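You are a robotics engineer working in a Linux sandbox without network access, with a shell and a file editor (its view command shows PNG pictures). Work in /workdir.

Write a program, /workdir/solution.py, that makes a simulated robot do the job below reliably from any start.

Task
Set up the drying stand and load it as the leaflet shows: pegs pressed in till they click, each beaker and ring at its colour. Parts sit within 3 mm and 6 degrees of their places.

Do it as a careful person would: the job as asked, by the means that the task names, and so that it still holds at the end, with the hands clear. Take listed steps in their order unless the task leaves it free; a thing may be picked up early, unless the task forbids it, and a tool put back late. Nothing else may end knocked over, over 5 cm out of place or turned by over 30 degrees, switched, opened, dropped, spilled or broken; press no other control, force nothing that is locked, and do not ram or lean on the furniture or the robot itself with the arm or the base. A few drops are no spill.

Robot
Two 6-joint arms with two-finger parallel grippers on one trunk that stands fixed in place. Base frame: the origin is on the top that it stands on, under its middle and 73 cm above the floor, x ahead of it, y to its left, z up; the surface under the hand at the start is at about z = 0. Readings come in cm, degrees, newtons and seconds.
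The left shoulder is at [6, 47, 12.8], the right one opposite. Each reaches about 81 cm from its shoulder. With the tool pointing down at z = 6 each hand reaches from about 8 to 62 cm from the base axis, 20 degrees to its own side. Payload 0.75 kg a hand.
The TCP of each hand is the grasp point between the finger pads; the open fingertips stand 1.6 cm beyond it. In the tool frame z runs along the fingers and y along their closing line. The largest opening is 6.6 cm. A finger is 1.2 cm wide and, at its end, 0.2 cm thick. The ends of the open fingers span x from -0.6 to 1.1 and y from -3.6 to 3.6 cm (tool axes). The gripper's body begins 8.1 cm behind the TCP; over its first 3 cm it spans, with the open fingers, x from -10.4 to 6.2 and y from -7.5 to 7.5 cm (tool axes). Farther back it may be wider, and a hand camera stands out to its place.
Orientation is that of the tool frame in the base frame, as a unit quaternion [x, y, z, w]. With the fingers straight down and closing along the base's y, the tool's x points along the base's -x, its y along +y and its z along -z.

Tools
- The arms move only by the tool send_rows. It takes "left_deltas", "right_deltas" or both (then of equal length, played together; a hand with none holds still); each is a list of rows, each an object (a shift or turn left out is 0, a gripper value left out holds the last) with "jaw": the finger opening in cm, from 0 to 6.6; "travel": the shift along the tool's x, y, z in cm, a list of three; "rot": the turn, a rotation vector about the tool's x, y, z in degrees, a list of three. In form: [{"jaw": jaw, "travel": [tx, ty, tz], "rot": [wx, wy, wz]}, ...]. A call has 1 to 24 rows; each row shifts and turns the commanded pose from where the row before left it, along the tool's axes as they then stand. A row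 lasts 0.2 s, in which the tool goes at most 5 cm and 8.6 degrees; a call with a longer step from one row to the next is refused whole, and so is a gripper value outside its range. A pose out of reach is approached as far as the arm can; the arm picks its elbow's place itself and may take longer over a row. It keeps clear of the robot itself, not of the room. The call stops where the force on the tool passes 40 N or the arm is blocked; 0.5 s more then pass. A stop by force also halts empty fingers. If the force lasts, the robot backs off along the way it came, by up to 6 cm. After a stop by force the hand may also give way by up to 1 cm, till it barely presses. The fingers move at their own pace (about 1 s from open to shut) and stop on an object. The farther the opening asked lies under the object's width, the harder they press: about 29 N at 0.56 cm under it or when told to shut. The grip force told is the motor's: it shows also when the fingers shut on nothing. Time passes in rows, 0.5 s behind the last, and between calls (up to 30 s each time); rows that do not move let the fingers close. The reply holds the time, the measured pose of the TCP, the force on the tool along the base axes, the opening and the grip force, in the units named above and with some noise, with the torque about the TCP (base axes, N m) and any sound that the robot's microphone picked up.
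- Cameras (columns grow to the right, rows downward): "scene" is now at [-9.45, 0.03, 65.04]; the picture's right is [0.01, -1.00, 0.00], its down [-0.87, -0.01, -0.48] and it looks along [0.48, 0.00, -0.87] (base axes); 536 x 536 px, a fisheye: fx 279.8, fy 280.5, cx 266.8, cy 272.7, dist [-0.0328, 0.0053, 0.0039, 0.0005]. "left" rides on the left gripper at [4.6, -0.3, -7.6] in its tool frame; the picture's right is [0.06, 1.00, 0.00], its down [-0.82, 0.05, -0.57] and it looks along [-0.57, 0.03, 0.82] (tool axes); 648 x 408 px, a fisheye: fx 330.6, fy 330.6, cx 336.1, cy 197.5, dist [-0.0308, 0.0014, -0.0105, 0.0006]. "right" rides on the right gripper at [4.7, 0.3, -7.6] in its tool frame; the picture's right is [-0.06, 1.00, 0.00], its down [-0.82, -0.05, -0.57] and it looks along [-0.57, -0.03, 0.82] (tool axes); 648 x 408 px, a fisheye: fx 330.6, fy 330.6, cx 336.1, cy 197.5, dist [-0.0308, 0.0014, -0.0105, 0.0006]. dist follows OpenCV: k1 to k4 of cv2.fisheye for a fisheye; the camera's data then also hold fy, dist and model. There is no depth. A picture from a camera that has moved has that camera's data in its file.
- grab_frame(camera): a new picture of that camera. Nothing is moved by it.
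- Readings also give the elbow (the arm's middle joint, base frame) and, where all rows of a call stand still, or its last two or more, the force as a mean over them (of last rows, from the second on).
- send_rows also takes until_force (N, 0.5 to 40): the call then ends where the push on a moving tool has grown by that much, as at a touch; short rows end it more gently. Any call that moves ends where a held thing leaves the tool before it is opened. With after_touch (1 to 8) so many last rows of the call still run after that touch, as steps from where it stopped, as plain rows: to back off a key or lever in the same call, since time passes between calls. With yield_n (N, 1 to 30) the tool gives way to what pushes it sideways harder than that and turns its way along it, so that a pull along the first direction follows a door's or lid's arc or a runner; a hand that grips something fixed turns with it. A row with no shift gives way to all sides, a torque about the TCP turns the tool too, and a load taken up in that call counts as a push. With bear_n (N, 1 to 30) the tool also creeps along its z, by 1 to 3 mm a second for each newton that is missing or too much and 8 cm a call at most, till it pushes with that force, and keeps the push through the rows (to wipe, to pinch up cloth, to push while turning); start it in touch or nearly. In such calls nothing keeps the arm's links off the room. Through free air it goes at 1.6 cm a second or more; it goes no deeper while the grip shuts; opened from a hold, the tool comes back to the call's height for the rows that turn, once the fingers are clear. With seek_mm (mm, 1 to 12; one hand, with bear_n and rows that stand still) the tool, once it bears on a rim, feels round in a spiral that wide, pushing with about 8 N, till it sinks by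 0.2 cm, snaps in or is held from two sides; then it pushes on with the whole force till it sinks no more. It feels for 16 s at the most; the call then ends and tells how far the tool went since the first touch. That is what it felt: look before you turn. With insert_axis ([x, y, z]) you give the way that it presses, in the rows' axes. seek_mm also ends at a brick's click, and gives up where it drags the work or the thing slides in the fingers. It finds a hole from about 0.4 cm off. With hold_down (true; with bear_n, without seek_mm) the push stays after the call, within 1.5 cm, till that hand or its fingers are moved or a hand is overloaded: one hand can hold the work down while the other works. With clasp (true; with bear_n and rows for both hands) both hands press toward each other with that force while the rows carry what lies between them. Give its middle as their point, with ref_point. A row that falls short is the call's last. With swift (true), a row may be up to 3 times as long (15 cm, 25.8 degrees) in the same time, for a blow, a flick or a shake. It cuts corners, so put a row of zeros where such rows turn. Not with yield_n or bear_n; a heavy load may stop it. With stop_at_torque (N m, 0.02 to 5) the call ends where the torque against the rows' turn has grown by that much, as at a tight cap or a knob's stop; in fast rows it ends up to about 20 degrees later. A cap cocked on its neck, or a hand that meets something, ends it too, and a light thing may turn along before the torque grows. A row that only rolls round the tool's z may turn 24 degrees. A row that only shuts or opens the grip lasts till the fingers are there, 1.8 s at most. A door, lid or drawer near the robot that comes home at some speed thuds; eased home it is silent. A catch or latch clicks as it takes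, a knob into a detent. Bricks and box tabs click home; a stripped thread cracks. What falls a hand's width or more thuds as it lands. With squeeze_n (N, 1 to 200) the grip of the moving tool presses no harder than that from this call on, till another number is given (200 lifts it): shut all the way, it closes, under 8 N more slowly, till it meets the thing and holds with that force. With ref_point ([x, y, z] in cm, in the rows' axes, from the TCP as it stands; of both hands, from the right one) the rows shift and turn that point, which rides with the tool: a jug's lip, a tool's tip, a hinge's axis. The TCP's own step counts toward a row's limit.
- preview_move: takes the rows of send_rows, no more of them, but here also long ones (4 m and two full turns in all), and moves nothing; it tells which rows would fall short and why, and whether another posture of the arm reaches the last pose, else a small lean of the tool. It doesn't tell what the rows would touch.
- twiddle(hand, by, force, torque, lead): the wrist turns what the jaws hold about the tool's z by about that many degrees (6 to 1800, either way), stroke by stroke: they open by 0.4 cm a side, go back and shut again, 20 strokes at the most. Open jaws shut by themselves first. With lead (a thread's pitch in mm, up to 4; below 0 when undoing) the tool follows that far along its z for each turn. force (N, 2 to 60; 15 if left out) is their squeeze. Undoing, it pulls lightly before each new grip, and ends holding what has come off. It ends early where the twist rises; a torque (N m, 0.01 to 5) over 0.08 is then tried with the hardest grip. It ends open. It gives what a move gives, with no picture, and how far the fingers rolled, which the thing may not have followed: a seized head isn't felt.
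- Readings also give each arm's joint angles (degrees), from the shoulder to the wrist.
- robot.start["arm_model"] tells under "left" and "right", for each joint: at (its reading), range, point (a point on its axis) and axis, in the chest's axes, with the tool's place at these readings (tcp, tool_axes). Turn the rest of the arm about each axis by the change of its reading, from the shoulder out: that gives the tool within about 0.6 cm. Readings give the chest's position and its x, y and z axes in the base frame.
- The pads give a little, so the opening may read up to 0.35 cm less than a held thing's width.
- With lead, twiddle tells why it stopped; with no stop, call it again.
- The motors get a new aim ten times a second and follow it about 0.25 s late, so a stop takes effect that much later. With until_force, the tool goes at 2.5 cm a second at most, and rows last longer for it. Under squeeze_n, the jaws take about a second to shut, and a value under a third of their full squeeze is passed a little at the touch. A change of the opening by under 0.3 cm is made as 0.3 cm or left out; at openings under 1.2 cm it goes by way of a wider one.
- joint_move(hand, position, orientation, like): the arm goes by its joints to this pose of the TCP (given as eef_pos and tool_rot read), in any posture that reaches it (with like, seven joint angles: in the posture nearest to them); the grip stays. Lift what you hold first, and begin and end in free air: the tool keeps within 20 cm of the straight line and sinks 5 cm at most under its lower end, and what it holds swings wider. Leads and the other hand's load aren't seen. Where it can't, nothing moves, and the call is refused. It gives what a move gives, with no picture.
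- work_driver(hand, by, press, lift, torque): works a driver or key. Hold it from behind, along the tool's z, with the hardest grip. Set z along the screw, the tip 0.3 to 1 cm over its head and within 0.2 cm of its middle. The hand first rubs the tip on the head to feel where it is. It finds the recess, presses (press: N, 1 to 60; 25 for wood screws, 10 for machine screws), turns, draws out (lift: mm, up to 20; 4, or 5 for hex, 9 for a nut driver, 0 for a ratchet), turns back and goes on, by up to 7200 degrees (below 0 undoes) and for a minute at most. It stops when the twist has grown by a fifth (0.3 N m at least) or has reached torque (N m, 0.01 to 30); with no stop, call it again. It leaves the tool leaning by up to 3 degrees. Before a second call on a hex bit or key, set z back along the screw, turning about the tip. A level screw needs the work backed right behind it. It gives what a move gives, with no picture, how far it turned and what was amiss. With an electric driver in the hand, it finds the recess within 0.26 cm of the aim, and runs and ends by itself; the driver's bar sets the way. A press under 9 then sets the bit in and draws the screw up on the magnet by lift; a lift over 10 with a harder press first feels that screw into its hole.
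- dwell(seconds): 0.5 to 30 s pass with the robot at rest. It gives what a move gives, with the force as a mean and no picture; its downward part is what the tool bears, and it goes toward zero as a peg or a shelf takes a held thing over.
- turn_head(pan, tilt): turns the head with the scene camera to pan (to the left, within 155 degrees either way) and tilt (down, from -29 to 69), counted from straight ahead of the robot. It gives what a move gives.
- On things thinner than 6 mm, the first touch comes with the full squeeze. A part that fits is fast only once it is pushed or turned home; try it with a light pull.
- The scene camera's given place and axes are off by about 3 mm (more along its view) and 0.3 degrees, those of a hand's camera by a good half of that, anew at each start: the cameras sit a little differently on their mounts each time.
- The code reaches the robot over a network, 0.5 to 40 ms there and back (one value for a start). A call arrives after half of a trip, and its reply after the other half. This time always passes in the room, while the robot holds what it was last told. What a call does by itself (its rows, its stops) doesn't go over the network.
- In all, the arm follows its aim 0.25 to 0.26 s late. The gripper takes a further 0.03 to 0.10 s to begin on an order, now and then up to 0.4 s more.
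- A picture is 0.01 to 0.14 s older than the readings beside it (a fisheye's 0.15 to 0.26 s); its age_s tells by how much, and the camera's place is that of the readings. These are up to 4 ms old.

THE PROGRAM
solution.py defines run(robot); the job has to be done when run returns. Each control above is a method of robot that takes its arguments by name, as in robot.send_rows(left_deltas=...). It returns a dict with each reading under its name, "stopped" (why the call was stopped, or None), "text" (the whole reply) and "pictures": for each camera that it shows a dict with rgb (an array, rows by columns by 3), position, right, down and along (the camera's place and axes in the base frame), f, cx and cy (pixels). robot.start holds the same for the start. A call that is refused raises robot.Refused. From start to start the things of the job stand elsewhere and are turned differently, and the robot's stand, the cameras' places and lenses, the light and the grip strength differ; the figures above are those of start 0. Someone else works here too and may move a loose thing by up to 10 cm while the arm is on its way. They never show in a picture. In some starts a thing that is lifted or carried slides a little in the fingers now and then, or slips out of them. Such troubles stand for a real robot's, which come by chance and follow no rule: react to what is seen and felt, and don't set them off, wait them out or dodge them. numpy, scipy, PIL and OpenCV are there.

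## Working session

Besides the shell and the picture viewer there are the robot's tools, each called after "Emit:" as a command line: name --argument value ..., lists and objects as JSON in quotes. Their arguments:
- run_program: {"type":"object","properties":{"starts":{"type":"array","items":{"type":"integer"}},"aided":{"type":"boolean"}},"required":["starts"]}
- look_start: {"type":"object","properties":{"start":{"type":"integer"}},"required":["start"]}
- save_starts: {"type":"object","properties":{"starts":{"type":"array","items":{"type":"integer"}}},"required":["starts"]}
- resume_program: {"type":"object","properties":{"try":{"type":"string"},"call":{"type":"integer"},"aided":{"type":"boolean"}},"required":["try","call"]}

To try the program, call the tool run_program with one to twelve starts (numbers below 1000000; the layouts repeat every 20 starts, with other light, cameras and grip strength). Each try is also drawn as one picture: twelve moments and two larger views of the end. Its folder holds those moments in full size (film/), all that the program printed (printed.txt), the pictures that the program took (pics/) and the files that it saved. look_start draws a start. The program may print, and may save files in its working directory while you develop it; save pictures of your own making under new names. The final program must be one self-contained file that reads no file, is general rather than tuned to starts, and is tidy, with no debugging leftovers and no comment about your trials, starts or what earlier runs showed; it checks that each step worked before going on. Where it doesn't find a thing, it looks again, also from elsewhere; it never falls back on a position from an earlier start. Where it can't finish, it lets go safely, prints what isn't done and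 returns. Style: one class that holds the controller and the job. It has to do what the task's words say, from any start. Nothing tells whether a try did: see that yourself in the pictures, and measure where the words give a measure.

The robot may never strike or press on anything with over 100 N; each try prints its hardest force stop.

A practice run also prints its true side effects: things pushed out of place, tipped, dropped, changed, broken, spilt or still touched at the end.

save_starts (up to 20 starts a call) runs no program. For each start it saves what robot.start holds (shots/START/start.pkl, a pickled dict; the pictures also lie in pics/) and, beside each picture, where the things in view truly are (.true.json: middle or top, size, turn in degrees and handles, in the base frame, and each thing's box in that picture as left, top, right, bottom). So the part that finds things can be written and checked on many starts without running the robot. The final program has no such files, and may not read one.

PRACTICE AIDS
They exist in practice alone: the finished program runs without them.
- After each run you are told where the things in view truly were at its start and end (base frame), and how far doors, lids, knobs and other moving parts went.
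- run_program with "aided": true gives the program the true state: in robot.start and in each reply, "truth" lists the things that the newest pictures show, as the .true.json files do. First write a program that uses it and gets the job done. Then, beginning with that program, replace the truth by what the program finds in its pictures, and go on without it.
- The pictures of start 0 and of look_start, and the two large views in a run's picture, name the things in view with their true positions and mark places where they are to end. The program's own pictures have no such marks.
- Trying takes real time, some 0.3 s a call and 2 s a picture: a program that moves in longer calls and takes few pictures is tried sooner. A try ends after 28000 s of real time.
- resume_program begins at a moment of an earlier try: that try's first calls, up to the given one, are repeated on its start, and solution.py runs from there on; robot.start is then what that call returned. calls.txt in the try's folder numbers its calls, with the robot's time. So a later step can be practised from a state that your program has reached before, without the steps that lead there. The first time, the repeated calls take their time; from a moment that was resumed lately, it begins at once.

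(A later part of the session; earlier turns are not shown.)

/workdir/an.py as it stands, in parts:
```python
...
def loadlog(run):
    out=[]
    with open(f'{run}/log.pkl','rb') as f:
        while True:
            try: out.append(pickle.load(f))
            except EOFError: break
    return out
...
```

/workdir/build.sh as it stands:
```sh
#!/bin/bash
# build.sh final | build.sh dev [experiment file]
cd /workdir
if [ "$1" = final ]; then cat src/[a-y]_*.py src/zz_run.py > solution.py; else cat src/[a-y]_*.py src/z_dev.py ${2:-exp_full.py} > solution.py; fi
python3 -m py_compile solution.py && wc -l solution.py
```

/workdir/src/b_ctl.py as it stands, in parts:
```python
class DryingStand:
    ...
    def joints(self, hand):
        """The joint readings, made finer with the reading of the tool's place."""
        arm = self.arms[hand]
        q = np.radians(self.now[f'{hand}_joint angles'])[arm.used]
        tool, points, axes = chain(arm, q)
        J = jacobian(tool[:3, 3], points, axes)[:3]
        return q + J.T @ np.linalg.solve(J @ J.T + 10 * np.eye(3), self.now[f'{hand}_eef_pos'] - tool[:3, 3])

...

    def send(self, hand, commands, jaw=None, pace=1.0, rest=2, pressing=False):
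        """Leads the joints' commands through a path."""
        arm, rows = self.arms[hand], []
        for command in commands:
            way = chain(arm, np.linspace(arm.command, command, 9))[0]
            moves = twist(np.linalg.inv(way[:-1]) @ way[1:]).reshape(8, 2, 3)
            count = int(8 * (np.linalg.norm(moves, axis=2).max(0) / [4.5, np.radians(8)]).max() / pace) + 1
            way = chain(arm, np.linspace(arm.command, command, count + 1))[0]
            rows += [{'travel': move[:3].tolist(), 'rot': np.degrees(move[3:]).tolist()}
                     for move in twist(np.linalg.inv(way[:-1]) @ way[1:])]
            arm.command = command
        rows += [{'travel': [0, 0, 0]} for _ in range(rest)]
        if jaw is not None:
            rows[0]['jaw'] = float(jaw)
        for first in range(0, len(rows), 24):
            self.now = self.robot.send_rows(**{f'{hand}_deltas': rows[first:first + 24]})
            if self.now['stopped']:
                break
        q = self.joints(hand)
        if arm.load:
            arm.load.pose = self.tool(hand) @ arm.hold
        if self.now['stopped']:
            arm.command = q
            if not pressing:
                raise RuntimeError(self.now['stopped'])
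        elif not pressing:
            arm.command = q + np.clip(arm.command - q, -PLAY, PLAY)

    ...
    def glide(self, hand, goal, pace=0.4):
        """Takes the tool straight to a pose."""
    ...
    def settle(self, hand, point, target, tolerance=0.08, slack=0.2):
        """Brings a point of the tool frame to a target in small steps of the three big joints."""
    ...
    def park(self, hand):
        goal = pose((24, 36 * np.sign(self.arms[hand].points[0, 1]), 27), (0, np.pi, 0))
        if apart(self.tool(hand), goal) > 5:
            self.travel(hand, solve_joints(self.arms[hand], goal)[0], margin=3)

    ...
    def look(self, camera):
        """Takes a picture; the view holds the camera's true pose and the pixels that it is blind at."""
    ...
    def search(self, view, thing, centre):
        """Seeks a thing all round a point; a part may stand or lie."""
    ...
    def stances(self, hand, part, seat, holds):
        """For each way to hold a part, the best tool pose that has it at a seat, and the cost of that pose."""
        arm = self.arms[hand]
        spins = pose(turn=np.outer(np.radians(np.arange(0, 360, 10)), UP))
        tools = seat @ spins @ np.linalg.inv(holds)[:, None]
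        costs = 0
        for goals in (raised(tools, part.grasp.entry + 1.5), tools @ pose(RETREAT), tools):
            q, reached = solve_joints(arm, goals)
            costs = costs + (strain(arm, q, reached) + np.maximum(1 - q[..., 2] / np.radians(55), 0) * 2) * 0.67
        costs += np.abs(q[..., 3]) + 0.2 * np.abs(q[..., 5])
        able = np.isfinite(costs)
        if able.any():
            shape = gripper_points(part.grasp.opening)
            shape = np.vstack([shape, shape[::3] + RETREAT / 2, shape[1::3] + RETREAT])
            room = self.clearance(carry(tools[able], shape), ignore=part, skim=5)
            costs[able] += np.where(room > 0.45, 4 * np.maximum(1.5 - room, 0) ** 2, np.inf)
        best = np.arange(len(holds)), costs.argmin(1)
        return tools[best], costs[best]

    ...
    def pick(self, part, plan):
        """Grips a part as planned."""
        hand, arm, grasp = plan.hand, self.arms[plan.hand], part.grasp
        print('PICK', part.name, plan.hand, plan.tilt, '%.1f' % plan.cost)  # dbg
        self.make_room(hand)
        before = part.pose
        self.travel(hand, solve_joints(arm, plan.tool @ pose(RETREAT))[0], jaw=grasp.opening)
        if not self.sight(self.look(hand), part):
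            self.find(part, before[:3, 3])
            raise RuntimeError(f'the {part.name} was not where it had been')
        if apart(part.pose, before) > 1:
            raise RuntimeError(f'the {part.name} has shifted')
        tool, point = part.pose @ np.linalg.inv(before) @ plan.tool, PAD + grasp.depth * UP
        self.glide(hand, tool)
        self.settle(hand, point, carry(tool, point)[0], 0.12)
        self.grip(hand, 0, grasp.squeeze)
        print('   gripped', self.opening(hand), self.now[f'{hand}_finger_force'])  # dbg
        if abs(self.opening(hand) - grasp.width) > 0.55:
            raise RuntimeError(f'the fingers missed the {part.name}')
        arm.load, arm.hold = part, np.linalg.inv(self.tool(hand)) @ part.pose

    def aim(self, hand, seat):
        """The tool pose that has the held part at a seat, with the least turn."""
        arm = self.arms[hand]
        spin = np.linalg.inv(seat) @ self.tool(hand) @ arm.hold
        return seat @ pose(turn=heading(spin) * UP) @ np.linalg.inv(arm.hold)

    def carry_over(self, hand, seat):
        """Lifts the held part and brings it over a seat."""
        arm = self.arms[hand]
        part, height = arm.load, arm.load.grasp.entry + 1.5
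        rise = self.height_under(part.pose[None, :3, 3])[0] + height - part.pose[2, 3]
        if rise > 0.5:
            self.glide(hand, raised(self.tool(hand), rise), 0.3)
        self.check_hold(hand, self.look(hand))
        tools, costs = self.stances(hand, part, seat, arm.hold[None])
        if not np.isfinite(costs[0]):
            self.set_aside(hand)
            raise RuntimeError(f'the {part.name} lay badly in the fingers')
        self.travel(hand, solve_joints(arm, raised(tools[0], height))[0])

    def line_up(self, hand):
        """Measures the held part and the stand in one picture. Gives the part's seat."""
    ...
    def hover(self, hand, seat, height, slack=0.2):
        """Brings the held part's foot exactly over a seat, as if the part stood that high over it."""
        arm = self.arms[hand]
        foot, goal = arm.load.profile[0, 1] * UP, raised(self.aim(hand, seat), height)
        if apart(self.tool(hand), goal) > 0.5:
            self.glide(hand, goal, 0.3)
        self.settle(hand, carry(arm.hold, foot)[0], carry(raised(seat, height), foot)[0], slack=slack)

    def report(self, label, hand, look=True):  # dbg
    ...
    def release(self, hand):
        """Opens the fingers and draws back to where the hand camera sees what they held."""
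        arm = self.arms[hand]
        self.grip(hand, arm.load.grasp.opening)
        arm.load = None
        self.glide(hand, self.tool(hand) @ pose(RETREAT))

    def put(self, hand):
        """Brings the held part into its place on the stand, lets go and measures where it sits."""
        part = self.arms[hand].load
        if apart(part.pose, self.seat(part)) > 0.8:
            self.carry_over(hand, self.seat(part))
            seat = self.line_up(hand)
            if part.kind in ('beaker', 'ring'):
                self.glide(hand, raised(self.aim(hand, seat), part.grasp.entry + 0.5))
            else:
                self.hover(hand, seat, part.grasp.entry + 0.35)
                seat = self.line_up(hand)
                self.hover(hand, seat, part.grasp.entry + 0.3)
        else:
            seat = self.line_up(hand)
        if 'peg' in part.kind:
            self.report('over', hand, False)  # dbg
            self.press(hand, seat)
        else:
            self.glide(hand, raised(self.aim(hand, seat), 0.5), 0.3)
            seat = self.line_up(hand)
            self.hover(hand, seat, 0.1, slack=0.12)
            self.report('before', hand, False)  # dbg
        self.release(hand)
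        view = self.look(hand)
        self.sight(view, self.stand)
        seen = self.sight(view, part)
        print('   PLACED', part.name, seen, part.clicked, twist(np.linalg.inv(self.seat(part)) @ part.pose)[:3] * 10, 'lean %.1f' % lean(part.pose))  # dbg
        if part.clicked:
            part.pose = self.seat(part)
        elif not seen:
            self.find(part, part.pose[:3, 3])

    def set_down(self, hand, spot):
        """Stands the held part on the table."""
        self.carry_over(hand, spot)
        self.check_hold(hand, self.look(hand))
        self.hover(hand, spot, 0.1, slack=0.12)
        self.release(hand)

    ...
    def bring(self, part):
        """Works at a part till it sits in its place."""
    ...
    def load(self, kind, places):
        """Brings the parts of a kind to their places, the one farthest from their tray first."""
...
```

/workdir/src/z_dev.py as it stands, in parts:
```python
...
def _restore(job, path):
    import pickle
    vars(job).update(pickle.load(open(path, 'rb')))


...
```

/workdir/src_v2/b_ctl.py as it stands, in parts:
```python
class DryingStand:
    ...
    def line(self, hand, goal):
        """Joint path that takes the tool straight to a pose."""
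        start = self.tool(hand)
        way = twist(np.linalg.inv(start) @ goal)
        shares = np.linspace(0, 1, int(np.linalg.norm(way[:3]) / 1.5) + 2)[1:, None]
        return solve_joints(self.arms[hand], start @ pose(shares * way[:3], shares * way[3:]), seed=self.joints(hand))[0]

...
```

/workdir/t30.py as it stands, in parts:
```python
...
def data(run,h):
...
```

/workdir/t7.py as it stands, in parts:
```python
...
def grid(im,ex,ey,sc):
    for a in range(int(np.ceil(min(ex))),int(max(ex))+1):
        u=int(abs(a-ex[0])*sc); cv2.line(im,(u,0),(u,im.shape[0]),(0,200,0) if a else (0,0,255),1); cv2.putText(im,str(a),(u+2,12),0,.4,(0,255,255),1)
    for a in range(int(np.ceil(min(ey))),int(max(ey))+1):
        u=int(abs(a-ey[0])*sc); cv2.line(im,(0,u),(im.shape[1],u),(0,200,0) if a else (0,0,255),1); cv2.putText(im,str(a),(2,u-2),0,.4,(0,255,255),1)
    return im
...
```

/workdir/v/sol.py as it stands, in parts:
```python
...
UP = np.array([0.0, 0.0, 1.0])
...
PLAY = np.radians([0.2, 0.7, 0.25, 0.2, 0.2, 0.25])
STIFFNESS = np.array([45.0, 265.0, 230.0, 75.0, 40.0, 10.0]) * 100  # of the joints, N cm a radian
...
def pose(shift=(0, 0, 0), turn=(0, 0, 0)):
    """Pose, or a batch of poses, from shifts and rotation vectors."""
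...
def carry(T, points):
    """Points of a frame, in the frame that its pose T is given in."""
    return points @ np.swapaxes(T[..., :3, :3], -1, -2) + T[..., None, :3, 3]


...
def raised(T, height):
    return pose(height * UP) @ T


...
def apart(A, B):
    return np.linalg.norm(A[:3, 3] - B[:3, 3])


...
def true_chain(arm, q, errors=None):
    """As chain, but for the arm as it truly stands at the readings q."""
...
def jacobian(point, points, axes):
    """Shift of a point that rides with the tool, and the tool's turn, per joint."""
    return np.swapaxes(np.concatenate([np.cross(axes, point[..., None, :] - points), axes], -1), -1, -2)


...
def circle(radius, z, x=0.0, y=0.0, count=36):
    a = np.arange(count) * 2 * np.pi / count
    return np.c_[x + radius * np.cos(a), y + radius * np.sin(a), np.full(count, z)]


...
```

Emit:
run_program --starts '[3]' --aided true

```text
start 3: the program ran to its end; ended at 126 s after 137 calls; force stops 0; side effects: none; picture: runs/009_start3/film.png
truly, at the start (base frame, cm): stone drying stand base middle [28.9, 2.8, 2.7], turned 164.0 degrees; pink beaker middle [37.2, 22.5, 4.6], turned -94.0 degrees; pink beaker ring middle [29.3, 30.6, 1.5], turned -94.0 degrees; yellow beaker middle [38.1, 37.7, 4.6], turned -94.0 degrees; yellow beaker ring middle [28.8, 23.5, 1.5], turned -94.0 degrees; blue beaker middle [37.7, 30.1, 4.6], turned -94.0 degrees; blue beaker ring middle [29.7, 37.8, 1.5], turned -94.0 degrees; small green brush middle [26.4, -28.3, 6.8], turned -81.0 degrees; long drying peg middle [38.3, -19.9, 4.8], turned -81.0 degrees; short drying peg middle [32.3, -20.8, 3.6], turned -81.0 degrees; long drying peg middle [39.2, -26.4, 4.8], turned -81.0 degrees; short drying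 peg middle [33.3, -27.3, 3.6], turned -81.0 degrees; long drying peg middle [40.2, -32.8, 4.8], turned -81.0 degrees; short drying peg middle [34.3, -33.7, 3.6], turned -81.0 degrees; teal peg tray middle [33.3, -27.3, 1.7], turned -81.0 degrees; white beaker tray middle [33.5, 30.4, 0.7], turned -94.0 degrees
truly, at the end (base frame, cm): stone drying stand base middle [28.9, 2.8, 2.7], turned 164.0 degrees; pink beaker middle [37.2, 22.5, 4.6], turned -94.0 degrees; pink beaker ring middle [29.3, 30.6, 1.5], turned -94.0 degrees; yellow beaker middle [38.1, 37.7, 4.6], turned -94.0 degrees; yellow beaker ring middle [28.8, 23.5, 1.5], turned -94.0 degrees; blue beaker middle [37.7, 30.1, 4.6], turned -94.0 degrees; blue beaker ring middle [29.7, 37.8, 1.5], turned -94.0 degrees; small green brush middle [26.4, -28.3, 6.8], turned -81.0 degrees; long drying peg middle [38.3, -19.9, 4.8], turned -81.0 degrees; short drying peg middle [32.3, -20.8, 3.6], turned -81.0 degrees; long drying peg middle [39.2, -26.4, 4.8], turned -81.0 degrees; short drying peg middle [33.3, -27.3, 3.6], turned -81.0 degrees; long drying peg middle [40.2, -32.8, 4.8], turned -81.0 degrees; short drying peg middle [34.3, -33.7, 3.6], turned -81.0 degrees; teal peg tray middle [33.3, -27.3, 1.7], turned -81.0 degrees; white beaker tray middle [33.5, 30.4, 0.7], turned -94.0 degrees
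```

```bash
cd /workdir && cat > t32.py <<'E'
from t30 import *
arm,o=data(glob.glob('runs/009*')[0],'right')
import matplotlib; matplotlib.use('Agg'); import matplotlib.pyplot as plt
fig,ax=plt.subplots(3,1,figsize=(11,9))
q=np.degrees([x.q for x in o]); e=np.degrees([x.e for x in o]); err=np.array([x.err for x in o])
for j in (0,1,2,4): ax[0].plot(q[:,j]-q[0,j],'.-',label=f'q{j+1}'); ax[1].plot(e[:,j],'.-')
for j in range(3): ax[2].plot(err[:,j]*10,'.-',label='xyz'[j])
ax[2].plot(np.degrees(err[:,4])*5,'k.-',label='pitch*5'); ax[0].legend(); ax[2].legend()
for a in ax: a.grid()
plt.tight_layout(); plt.savefig('v/a.png',dpi=90)
E
python3 t32.py 2>&1 | tail -3
```

```text
    import matplotlib; matplotlib.use('Agg'); import matplotlib.pyplot as plt
    ^^^^^^^^^^^^^^^^^
ModuleNotFoundError: No module named 'matplotlib'
```

```bash
cd /workdir && cat > plot.py <<'E'
import numpy as np, cv2
COL=[(200,0,0),(0,140,0),(0,0,220),(0,0,0),(180,0,180),(0,160,200)]
def panel(series,W=1000,H=260,names=(),x=None):
    im=np.full((H,W,3),255,np.uint8); a=np.array(series,float); lo,hi=np.nanmin(a),np.nanmax(a); hi+=1e-9
    x=np.arange(a.shape[1]) if x is None else np.asarray(x,float)
    X=lambda v:45+(v-x.min())/(np.ptp(x)+1e-9)*(W-55); Y=lambda v:H-18-(v-lo)/(hi-lo)*(H-30)
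    def ticks(l,h,n):
        s=10**np.floor(np.log10((h-l)/n)); s*=[k for k in(1,2,5,10) if (h-l)/(s*k)<=n][0]; return np.arange(np.ceil(l/s),h/s)*s
    for t in ticks(lo,hi,8): cv2.line(im,(45,int(Y(t))),(W,int(Y(t))),(215,)*3); cv2.putText(im,'%g'%round(t,4),(2,int(Y(t))+4),0,.38,(0,0,0))
    for t in ticks(x.min(),x.max(),16): cv2.line(im,(int(X(t)),0),(int(X(t)),H-16),(215,)*3); cv2.putText(im,'%g'%t,(int(X(t))-8,H-4),0,.38,(0,0,0))
    for k,s in enumerate(a):
        p=np.c_[X(x),Y(s)].astype(np.int32); cv2.polylines(im,[p],False,COL[k%6],1,cv2.LINE_AA)
        for u in p: cv2.circle(im,tuple(map(int,u)),2,COL[k%6],-1)
        if k<len(names): cv2.putText(im,names[k],(55+70*k,14),0,.45,COL[k%6])
    return im
E
cat > t32.py <<'E'
from t30 import *
from plot import panel
arm,o=data(glob.glob('runs/009*')[0],'right')
q=np.degrees([x.q for x in o]); e=np.degrees([x.e for x in o]); err=np.array([x.err for x in o]); J=[0,1,2,4]; N=['q1','q2','q3','q5']
cv2.imwrite('v/a.png',np.vstack([panel((q-q[0]).T[J],names=N),panel(e.T[J],names=N),panel(np.r_[err.T[:3]*10,[np.degrees(err[:,4])*5]],names=['x','y','z','pitch*5'])]))
E
python3 t32.py 2>&1 | tail -3
```

```text
(no output)
```

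View /workdir/v/a.png

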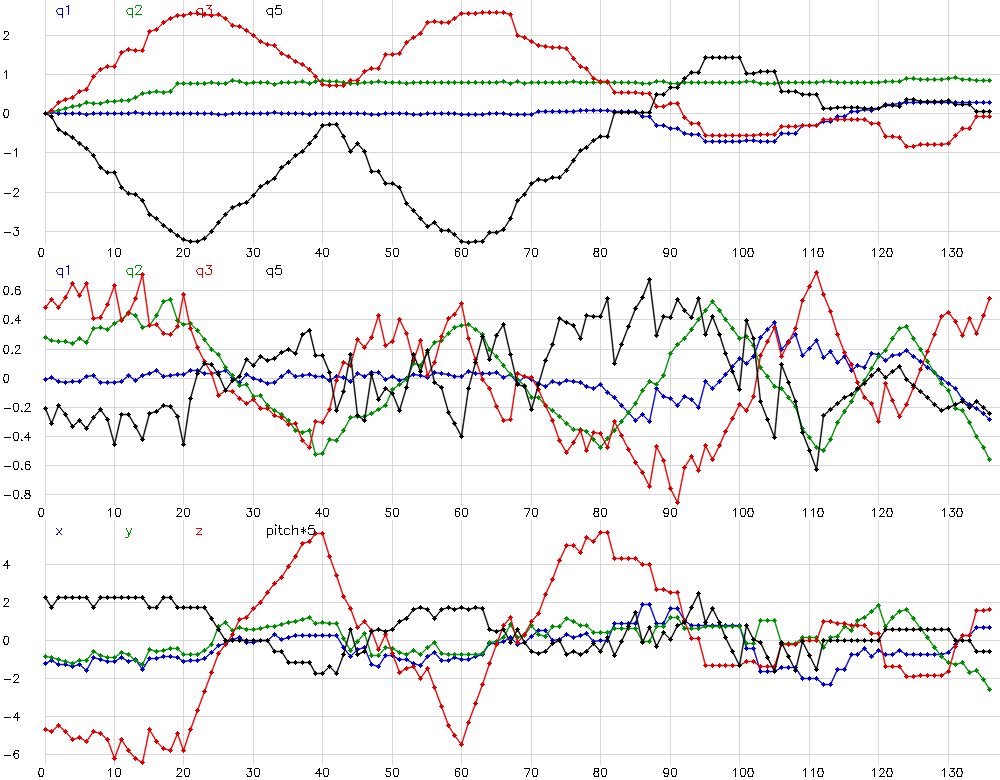

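```bash
cd /workdir && cp -r src src_v3 && cat ed.py | head -30; python3 - <<'E'
import re
p='/workdir/src/b_ctl.py'; s=open(p).read()
def method(name,new):
    global s
    m=re.search(r'    def %s\(self.*?(?=\n    def |\n    # -----|\Z)'%name,s,re.S); assert m,name
    s=s[:m.start()]+new.strip('\n')+'\n'+s[m.end():] if new else s[:m.start()]+s[m.end()+1:]
method('settle','''
    def creep(self, hand, point, target, way=-UP):
        """Leads a point of the tool frame along a way to a target, in small steps that steer it onto that line.

        Going one way only keeps the joints' friction steady. Gives how far short the point was held up."""
        arm, last, unanswered = self.arms[hand], np.inf, 0.0
        for _ in range(40):
            q = self.joints(hand)
            tool, points, axes = true_chain(arm, q)
            miss = target - carry(tool, point)[0]
            gap = miss @ way
            aside = miss - gap * way
            print('   creep %.1f' % (gap * 10), aside * 10, self.now[f'{hand}_ft_force'])  # dbg
            if gap < last - 0.08:
                last, unanswered = gap, 0.0
            if gap < 0.06 or unanswered > 0.6:
                break
            ahead = np.clip(0.4 - 3 * np.linalg.norm(aside), 0.06, min(gap, 0.25))
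            step = np.linalg.solve(jacobian(target - miss, points, axes), np.r_[ahead * way + 0.7 * aside, 0, 0, 0])
            command = arm.command + step
            if abs(step[0]) > PLAY[0] / 4:
                command[0] += np.sign(step[0]) * max(PLAY[0] / 2 - np.sign(step[0]) * (arm.command[0] - q[0]), 0)
            self.send(hand, [command], rest=1, steady=True)
            unanswered += ahead
        return gap
''')
s=s.replace("rest=2, pressing=False):","rest=2, steady=False):")
s=s.replace('''            arm.command = q
            if not pressing:
                raise RuntimeError(self.now['stopped'])
        elif not pressing:
''','''            arm.command = q
            raise RuntimeError(self.now['stopped'])
        if not steady:
''')
s=s.replace('''        self.glide(hand, tool)
        self.settle(hand, point, carry(tool, point)[0], 0.12)
''','''        self.glide(hand, tool @ pose(-UP))
        self.creep(hand, point, carry(tool, point)[0], tool[:3, 2])
''')
method('hover','''
    def lower(self, hand, seat, height):
        """Lowers the held part along a seat's axis to a height over it. Gives how far short it was held up."""
        arm = self.arms[hand]
        foot = arm.load.profile[0, 1] * UP
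        return self.creep(hand, carry(arm.hold, foot)[0], carry(raised(seat, height), foot)[0])
''')
method('press','''
    def press(self, hand):
        """Pushes the held peg straight down, harder and harder, till it clicks."""
        arm = self.arms[hand]
        peg = arm.load
        for _ in range(18):
            points, axes = true_chain(arm, self.joints(hand))[1:]
            yielding = -jacobian(peg.pose[:3, 3], points, axes)[2] / STIFFNESS
            self.send(hand, [arm.command + 2.5 * yielding], steady=True)
            peg.clicked = 'click' in self.now['text']
            self.report('press', hand, DEBUG_LOOK and _ % 3 == 2)  # dbg
            if peg.clicked or self.now[f'{hand}_ft_force'][2] > 34:
                break
        self.send(hand, [self.joints(hand)])
        self.report('eased', hand, DEBUG_LOOK)  # dbg
''')
a=s.index("        if apart(part.pose, self.seat(part)) > 0.8:"); b=s.index("        self.release(hand)\n        view = self.look(hand)")
s=s[:a]+'''        self.carry_over(hand, self.seat(part))
        seat = self.line_up(hand)
        self.glide(hand, raised(self.aim(hand, seat), part.grasp.entry + 1), 0.3)
        if part.kind in ('beaker', 'ring'):
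            self.glide(hand, raised(self.aim(hand, seat), 1.2), 0.3)
        else:
            self.lower(hand, seat, part.grasp.entry + 0.4)
        short = self.lower(hand, self.line_up(hand), 0.1)
        if short > (0.8 if 'peg' in part.kind else 0.3):
            raise RuntimeError(f'the {part.name} did not go into its place')
        self.report('before', hand, DEBUG_LOOK)  # dbg
        if 'peg' in part.kind:
            self.press(hand)
'''+s[b:]
s=s.replace("self.hover(hand, spot, 0.1, slack=0.12)","self.glide(hand, raised(self.aim(hand, spot), 1), 0.3)\n        self.lower(hand, spot, 0.1)")
s=s.replace("arm.load.grasp.entry + 1.5","arm.load.grasp.entry + 2").replace("part.grasp.entry + 1.5","part.grasp.entry + 2")
open(p,'w').write(s)
E
cat > exp_r.py <<'E'


DEBUG_LOOK = True


def EXPERIMENT(job, robot):
    _restore(job, '/workdir/runs/008_start3/state_23.pkl')
    part = [p for p in job.parts if p.place is not None][0]
    job.bring(part)
    job.park('right')
E
./build.sh dev exp_r.py; head -30 runs/008_start3/calls.txt | tail -10 | cut -c1-100
```

```text
from kin import *
W=dict(hole=(-.33,-.34,-.33),pink=(.8,-1,.2),yellow=(.5,.5,-1),blue=(-.8,-.2,1),slab=(-1,0,1),white=(.33,.34,.33))
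def edges(img,uv,n,w,reach):
    s=np.arange(-reach-2,reach+2.01,0.5); t=np.c_[-n[:,1],n[:,0]]
    prof=0
    for k in (-1,0,1):
        m=(uv[:,None]+s[None,:,None]*n[:,None]+k*t[:,None]).astype(np.float32)
        prof=prof+cv2.remap(img,m[...,0],m[...,1],cv2.INTER_LINEAR,borderMode=cv2.BORDER_REPLICATE)/3
    f=(prof/(prof.mean(1,keepdims=True)+12)*w[:,None]).sum(2)
    g=(f[:,:-6]+f[:,1:-5]+f[:,2:-4]-f[:,4:-2]-f[:,5:-1]-f[:,6:])/3; s=s[3:-3]
    k=np.argmax((g*np.exp(-.5*(s/(reach+1))**2))[:,1:-1],1)+1; i=np.arange(len(k))
    a,b,c=g[i,k-1],g[i,k],g[i,k+1]
    d=np.clip(.5*(a-c)/np.minimum(a-2*b+c,-1e-6),-1,1)
    return s[k]+.5*d,b
def circle(c,r,n):
    a=np.arange(n)*2*np.pi/n; d=np.c_[np.cos(a),np.sin(a),0*a]
    return np.array(c)+r*d,d
def line(a,b,n,out):
    t=(np.arange(n)+.5)/n; return np.array(a)+t[:,None]*(np.array(b)-np.array(a,float)),np.tile(np.array(out,float),(n,1))
G0=dict(x0=-10.1,x1=-2.4,x2=5.3,ya=3.6,yb=-3.6,rh=.5,sw=.65,sl=3.0,H=1.8,cx=11.5,cy=0,cr=1.1,ci=.75,ct=5.4,L=14.7,Wd=7.2)
def model(g):
    P=[];D=[];K=[]
    def add(pd,k): P.append(pd[0]);D.append(pd[1]);K.extend([k]*len(pd[0]))
    H=g['H']
    for i,col in enumerate(('pink','yellow','blue')):
        x=g['x%d'%i]
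        for y in (g['ya'],g['yb']):
            p,d=circle((x,y,H),g['rh'],16); m=d[:,1]*np.sign(y)>-.8; add((p[m],d[m]),'hole')
        for s in (-1,1): add(line((x+s*g['sw'],-2.7,H),(x+s*g['sw'],2.7,H),10,(s,0,0)),col)
    for s in (-1,1):
1268 solution.py
21 34.6 s grab_frame
22 37.0 s send_rows
23 37.0 s grab_frame
24 41.6 s send_rows
25 41.6 s grab_frame
26 43.5 s send_rows
27 44.7 s send_rows
28 45.8 s send_rows
29 46.9 s send_rows
30 48.0 s send_rows
```

Emit:
resume_program --try "008_start3" --call 23 --aided true

```text
start 3: the program crashed; ended at 200 s after 162 calls; force stops 3, the hardest at 40 N; side effects: dr long0 is still touched; picture: runs/010_start3/film.png
truly, at the start (base frame, cm): stone drying stand base middle [28.9, 2.8, 2.7], turned 164.0 degrees; pink beaker middle [37.2, 22.5, 4.6], turned -94.0 degrees; pink beaker ring middle [29.3, 30.6, 1.5], turned -94.0 degrees; yellow beaker middle [38.1, 37.7, 4.6], turned -94.0 degrees; yellow beaker ring middle [28.8, 23.5, 1.5], turned -94.0 degrees; blue beaker middle [37.7, 30.1, 4.6], turned -94.0 degrees; blue beaker ring middle [29.7, 37.8, 1.5], turned -94.0 degrees; small green brush middle [26.4, -28.3, 6.8], turned -81.0 degrees; long drying peg middle [38.3, -19.9, 4.8], turned -81.0 degrees; short drying peg middle [32.3, -20.8, 3.6], turned -81.0 degrees; long drying peg middle [39.2, -26.4, 4.8], turned -81.0 degrees; short drying peg middle [33.3, -27.3, 3.6], turned -81.0 degrees; long drying peg middle [40.2, -32.8, 4.8], turned -81.0 degrees; short drying peg middle [34.3, -33.7, 3.6], turned -81.0 degrees; teal peg tray middle [33.3, -27.3, 1.7], turned -81.0 degrees; white beaker tray middle [33.5, 30.4, 0.7], turned -94.0 degrees
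truly, at the end (base frame, cm): stone drying stand base middle [28.7, 3.9, 3.3], turned 161.0 degrees; pink beaker middle [37.2, 22.5, 4.6], turned -94.0 degrees; pink beaker ring middle [29.3, 30.6, 1.5], turned -94.0 degrees; yellow beaker ring middle [28.8, 23.5, 1.5], turned -94.0 degrees; blue beaker middle [37.7, 30.1, 4.6], turned -94.0 degrees; blue beaker ring middle [29.7, 37.8, 1.5], turned -94.0 degrees; small green brush middle [26.3, -28.5, 6.8], turned -81.0 degrees; long drying peg middle [22.9, 2.4, 6.0], turned -50.0 degrees; short drying peg middle [32.2, -21.0, 3.6], turned -81.0 degrees; long drying peg middle [39.1, -26.4, 4.8], turned -81.0 degrees; short drying peg middle [33.2, -27.4, 3.6], turned -81.0 degrees; long drying peg middle [40.1, -32.9, 4.8], turned -81.0 degrees; short drying peg middle [34.2, -33.8, 3.6], turned -81.0 degrees; teal peg tray middle [33.2, -27.4, 1.7], turned -81.0 degrees; white beaker tray middle [33.5, 30.4, 0.7], turned -94.0 degrees; drying stand leaflet middle [61.0, 4.3, 13.3], turned -91.0 degrees
0.03 0.25] [-0.1, 1.1, 29.4]
   press read [-1.11 -1.27 -6.95] lean [ 1.14 -1.59] e [ 0.2   3.8   1.47 -0.02 -0.03  0.35] [1.7, -3.7, 33.0]
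   press read [-1.11 -1.27 -6.95] lean [ 1.14 -1.59] e [ 0.2   4.06  1.63 -0.01 -0.11  0.36] [0.0, 0.9, 34.3]
[140 left]
   press SEEN 0.69 [-0.17 -0.67 -2.63] lean [ 0.5  -2.18] slip [-0.99 -0.49  4.23 -1.01 -0.03 -0.  ]
   eased read [-1.17 -1.3  -6.76] lean [ 1.19 -1.55] e [-0.03  0.02  0.    0.09 -0.01  0.1 ] [2.4, -6.8, 5.2]
[142 left]
   eased SEEN 0.67 [-0.29 -0.69 -2.79] lean [ 2.93 -2.11] slip [-0.99 -0.54  4.01  0.42 -1.96  0.  ]
[146 left]
   sight stand 0.92 161 [ 0.3   1.94  0.52  0.04  0.06 -0.13]
   sight long peg 1.00 100 [-0.57 -0.98  8.02  0.47  1.11  0.  ]
   PLACED long peg True False [ 0.03 -1.05  1.25] lean 0.9
   (state 146 )
PICK long peg left 0 0.0
[148 left]
   sight long peg 0.98 100 [-0.21  0.51  1.11  0.02 -0.21 -0.  ]
   creep 11.9 [ 0.    2.11 -0.04] [-0.9, 2.8, 2.6]
   creep 11.2 [ 0.01  2.1  -0.04] [1.1, -3.2, 3.3]
   creep 8.0 [-0.15  0.04 -0.  ] [0.6, -5.3, 3.4]
   creep 6.2 [ 0.06 -0.19  0.  ] [1.2, -4.1, 3.6]
   creep 4.8 [-0.03 -0.51  0.01] [0.2, -0.9, 3.4]
   creep 4.5 [-0.13  0.09 -0.  ] [-0.4, 0.8, 3.5]
   creep 1.3 [-0.21  0.23 -0.01] [0.5, -1.1, 5.0]
   creep 1.3 [-0.21  0.23 -0.01] [1.2, -0.2, 4.4]
   creep 0.4 [-0.3  -0.08 -0.  ] [-0.2, -0.7, 5.1]
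   gripped 1.04 32.9
   (state 158 )
[161] stopped in row 2 (left hand): the force on the tool passed its limit at 40 N (the readings are from after the stop); the commanded pose is now the measured one ['stopped in row 2 (left hand): the force on the tool passed its limit at 40 N (the readings are from after the stop); the commanded pose is now the measured one']
Setback: stopped in row 2 (left hand): the force on the tool passed its limit at 40 N (the readings are from after the stop); the commanded pose is now the measured one
Traceback (most recent call last):
  File "solution.py", line 1258, in run
    EXPERIMENT(job, robot)
    ~~~~~~~~~~^^^^^^^^^^^^
  File "solution.py", line 1267, in EXPERIMENT
    job.bring(part)
    ~~~~~~~~~^^^^^^
  File "solution.py", line 1179, in bring
    raise RuntimeError(f'the {part.name} could not be brought to its place')
RuntimeError: the long peg could not be brought to its place
```

```bash
cd /workdir && sed -n 1,112p runs/010_start3/printed.txt | cut -c1-190; python3 - <<'E'
from dv import *
log=loadlog('runs/010_start3')
for n,name,kw,d in log:
    t=d.get('text','')
    if 'lick' in t.lower() or 'sound' in t.lower() or 'heard' in t.lower(): print(n,repr(t[-200:])); 
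print(log[45][3].keys())
E
```

```text
   (state 0 )
PICK long peg right 0 0.2
[2 right]
   sight long peg 1.00 102 [-0.26 -0.15  0.05 -0.04  0.2   0.  ]
   creep 9.2 [ 0.15 -4.04 -0.01] [-2.2, -2.9, 2.8]
   creep 8.1 [-1.19 -2.15 -0.01] [1.4, 2.7, 4.0]
   creep 4.4 [0.72 0.11 0.  ] [4.1, 4.7, 2.2]
   creep 3.6 [0.7  0.42 0.  ] [4.0, 4.6, 2.0]
   creep 3.6 [ 0.36 -0.35 -0.  ] [1.3, 2.2, 2.4]
   creep 1.9 [-0.   -0.31 -0.  ] [0.4, 1.6, 4.0]
   creep 0.7 [-0.23  0.69  0.  ] [-0.4, 1.5, 3.9]
   creep -0.7 [-0.34  0.4   0.  ] [0.1, -1.4, 3.9]
   gripped 1.04 32.9
   (state 11 )
[14 right]
   hold long peg 0.90 75 [-0.28  0.6  -0.49  0.98  0.62  0.  ] 1.04
[16 right]
   hold long peg 0.89 75 [ 0.38  0.1  -0.2   0.03  0.19 -0.  ] 1.04
   sight stand 0.92 177 [-0.02  0.02 -0.06 -0.15 -0.13 -0.03]
   creep 9.2 [-2.59 -0.63  0.  ] [0.2, 1.2, 3.1]
   creep 6.9 [-2.1   0.63  0.  ] [1.4, 4.1, 2.7]
   creep 6.9 [-1.69  0.53  0.  ] [0.6, 0.5, 2.2]
   creep 6.4 [0.01 0.05 0.  ] [1.8, 2.9, 3.5]
   creep 3.4 [-0.    0.41  0.  ] [-0.2, -2.2, 1.9]
   creep 1.0 [-0.2   0.05  0.  ] [-1.7, -5.4, 1.8]
   creep 0.9 [-0.5  -0.74  0.  ] [1.2, 2.6, 4.0]
   creep -0.8 [-0.06 -0.19  0.  ] [0.9, 3.3, 2.4]
[25 right]
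   hold long peg 0.91 78 [-0.15 -0.05 -0.66  0.58  0.44  0.  ] 1.04
   sight stand 0.90 167 [-0.04  0.25 -0.92 -0.04 -0.02 -0.  ]
   creep 15.5 [-0.02 -0.69  0.  ] [0.9, 3.3, 2.4]
   creep 13.3 [ 0.04 -0.56  0.  ] [1.1, 2.3, 4.4]
   creep 10.2 [0.38 0.51 0.  ] [1.4, 4.5, 4.1]
   creep 9.8 [0.34 0.22 0.  ] [0.0, 3.3, 5.4]
   creep 8.0 [ 0.21 -0.6   0.  ] [3.2, 7.6, 7.7]
   creep 6.4 [ 0.12 -0.64  0.  ] [4.3, 10.1, 10.3]
   creep 6.1 [ 0.09 -0.72  0.  ] [2.9, 8.9, 12.0]
   creep 5.9 [-0.08 -1.25  0.  ] [3.5, 7.9, 12.1]
   creep 5.7 [-0.21 -1.22  0.  ] [3.4, 9.1, 12.6]
   creep 5.7 [-0.2 -1.3  0. ] [4.0, 11.1, 13.2]
   creep 5.6 [-0.19 -1.2   0.  ] [4.1, 12.8, 12.7]
   creep 5.6 [-0.19 -1.2   0.  ] [4.6, 12.6, 12.1]
   before read [ 0.17 -0.8   6.63] lean [0.06 1.91] e [0.19 0.46 0.83 0.12 0.17 0.08] [4.6, 12.6, 12.1]
[37 right]
   before SEEN 0.89 [ 0.18 -0.28  6.19] lean [0.3  0.15] slip [ 0.21 -0.49  0.44 -1.16 -1.26 -0.  ]
   press read [ 0.23 -0.71  6.41] lean [0.08 2.28] e [0.18 1.09 0.36 0.11 0.84 0.08] [0.0, -2.0, 9.6]
   press read [ 0.2  -0.6   6.41] lean [0.08 2.26] e [0.17 1.37 0.53 0.11 0.82 0.08] [0.4, 1.6, 12.9]
   press read [ 0.2  -0.59  6.11] lean [0.08 2.25] e [0.16 1.63 0.69 0.11 0.85 0.08] [2.4, 5.9, 15.9]
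[41 right]
   press SEEN 0.90 [0.16 0.04 5.6 ] lean [1.   0.93] slip [ 0.2  -0.22  0.43 -0.4  -1.51 -0.  ]
   press read [0.26 0.84 5.53] lean [0.05 1.82] e [0.16 1.79 0.96 0.1  0.45 0.28] [-1.3, -1.3, 15.8]
[43] None ['heard: snap']
   press read [0.48 1.75 2.16] lean [-0.05  1.73] e [0.17 1.99 0.6  0.01 0.94 0.28] [1.2, 5.7, 18.8]
   press read [0.5  1.86 2.05] lean [0.02 1.44] e [0.13 2.03 1.18 0.09 0.49 0.08] [-1.6, -7.1, 19.1]
[45 right]
   press SEEN 0.93 [0.16 0.38 1.85] lean [-0.13  1.83] slip [-0.82  1.61  0.61  0.24  0.4  -0.  ]
   press read [0.55 1.45 1.54] lean [0.04 1.61] e [ 0.11  2.35  1.18  0.09  0.78 -0.02] [3.4, 7.7, 24.1]
   press read [0.55 1.45 1.54] lean [0.04 1.61] e [ 0.1   2.63  1.36  0.08  0.77 -0.02] [1.6, 3.6, 23.8]
   press read [0.58 1.51 1.17] lean [-0.04  1.64] e [ 0.13  2.92  1.45 -0.01  0.86 -0.02] [-0.2, 0.7, 24.6]
[49 right]
   press SEEN 0.88 [0.16 0.35 1.55] lean [-0.14  1.54] slip [-0.52  1.47  1.1  -0.13  0.05  0.  ]
   press read [ 0.64  2.43 -2.9 ] lean [-0.08  1.19] e [ 0.12  2.75  1.61 -0.01  0.85  0.18] [0.2, -0.1, 24.6]
   press read [ 0.97  3.02 -5.2 ] lean [-0.09  1.21] e [ 0.09  3.05  1.29 -0.02  1.33  0.18] [3.7, 12.1, 28.5]
   press read [ 0.88  2.98 -5.2 ] lean [-0.08  1.22] e [ 0.09  3.32  1.48 -0.03  1.32  0.08] [1.0, 3.9, 28.3]
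[53 right]
   press SEEN 0.68 [-0.39 -0.98 -4.39] lean [0.3 5.9] slip [-1.76  4.21  1.54  3.87  2.73  0.01]
   press read [ 0.88  2.98 -5.2 ] lean [-0.08  1.22] e [ 0.08  3.6   1.65 -0.03  1.3   0.08] [0.0, -1.1, 30.0]
   press read [ 0.88  2.98 -5.2 ] lean [-0.08  1.22] e [ 0.08  3.88  1.83 -0.03  1.28  0.08] [1.8, 4.2, 31.7]
   press read [ 0.88  2.98 -5.1 ] lean [-0.08  1.22] e [ 0.07  4.16  2.01 -0.04  1.25  0.08] [-2.0, -7.1, 32.3]
[57 right]
   press SEEN 0.66 [-0.33 -0.98 -4.28] lean [1.07 5.3 ] slip [-1.76  4.14  1.61  3.88  1.76 -0.01]
   press read [ 0.89  3.03 -5.2 ] lean [-0.09  1.16] e [ 0.06  4.39  2.26 -0.04  1.15  0.08] [-3.6, -10.4, 33.5]
   press read [ 0.89  3.02 -5.2 ] lean [-0.08  1.16] e [ 0.05  4.66  2.44 -0.05  1.13 -0.02] [-2.6, -7.1, 36.7]
   eased read [ 0.92  2.67 -5.54] lean [0.02 1.46] e [-0.04  0.18 -0.25  0.08  0.2   0.  ] [1.1, 7.2, 5.6]
[61 right]
   eased SEEN 0.71 [-0.46 -1.12 -4.82] lean [2.63 4.73] slip [-1.63  3.98  1.37  4.21  0.09 -0.02]
[65 right]
   sight stand 0.95 121 [ 0.08 -0.58  0.61 -0.01  0.04  0.09]
   sight long peg 0.91 95 [-1.13  2.72  6.7   0.07 -0.2  -0.  ]
   PLACED long peg True False [0.06 0.02 1.23] lean 1.6
   (state 65 )
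PICK long peg left 0 0.0
[68 left]
   sight long peg 0.99 94 [ 7.36 -9.75  0.85 -0.66 -0.35 -0.  ]
Setback: the long peg has shifted
   (state 68 )
PICK long peg left 0 0.0
[70 left]
   sight long peg 0.86 89 [-0.41  0.18  1.49  0.33  2.46 -0.  ]
   creep 7.0 [2.14 2.8  0.12] [-4.4, 13.5, -0.7]
   creep 7.0 [2.13 2.8  0.12] [-0.7, 2.4, 1.9]
   creep 4.3 [-0.01  1.24  0.07] [1.4, -6.9, 2.3]
   creep 3.3 [0.17 0.99 0.05] [2.1, -8.1, 2.8]
   creep 1.4 [ 0.54 -0.01 -0.01] [3.4, -8.0, 1.2]
   creep 1.1 [-0.26  0.11  0.01] [2.2, -6.9, 2.4]
   creep 0.3 [-0.58  0.06  0.01] [2.2, -7.3, 2.3]
   gripped 1.04 32.4
   (state 78 )
Setback: something is in the way of the left hand
   (state 82 )
   (state 82 )
[85 left]
   hold long peg 0.90 77 [ 1.35  1.06 -2.11 -0.73 -0.46  0.  ] 1.02
[86] stopped in row 3 (left hand): the force on the tool passed its limit at 40 N (the readings are from after the stop); the commanded pose is now the measured one ['stopped in row 3 (left 
Setback: stopped in row 3 (left hand): the force on the tool passed its limit at 40 N (the readings are from after the stop); the commanded pose is now the measured one
   (state 87 )
   (state 87 )
[90 left]
   hold long peg 0.95 81 [ 1.16 -0.65 -0.11 -2.39 -1.87  0.  ] 1.04
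[91] stopped in row 4 (left hand): the force on the tool passed its limit at 40 N (the readings are from after the stop); the commanded pose is now the measured one ['stopped in row 4 (left 
Setback: stopped in row 4 (left hand): the force on the tool passed its limit at 40 N (the readings are from after the stop); the commanded pose is now the measured one
   (state 92 )
43 "s allow a turn about the tool's z of: [170.0, -170.0]\nchest position: [0.01, 0.01, 12.79]\nchest axes: [[1.0, 0.0, 0.0001], [0.0, 1.0, 0.0], [-0.0001, 0.0, 1.0]]\nhead pan, tilt: [0.0, 58.0]\nheard: snap"
95 "'s z of: [180.0, -170.0]\nchest position: [0.01, 0.01, 12.79]\nchest axes: [[1.0, 0.0, 0.0], [0.0, 1.0, 0.0], [0.0, 0.0, 1.0]]\nhead pan, tilt: [0.0, 58.0]\nheard: pop\nstops so far: 2, the hardest at 40 N"
129 ' [180.0, -170.0]\nchest position: [0.01, 0.01, 12.79]\nchest axes: [[1.0, 0.0, 0.0002], [0.0, 1.0, 0.0], [-0.0002, 0.0, 1.0]]\nhead pan, tilt: [0.0, 58.0]\nheard: snap\nstops so far: 2, the hardest at 40 N'
dict_keys(['stopped', 'text', 'taken', 'truth', 'pictures'])
```

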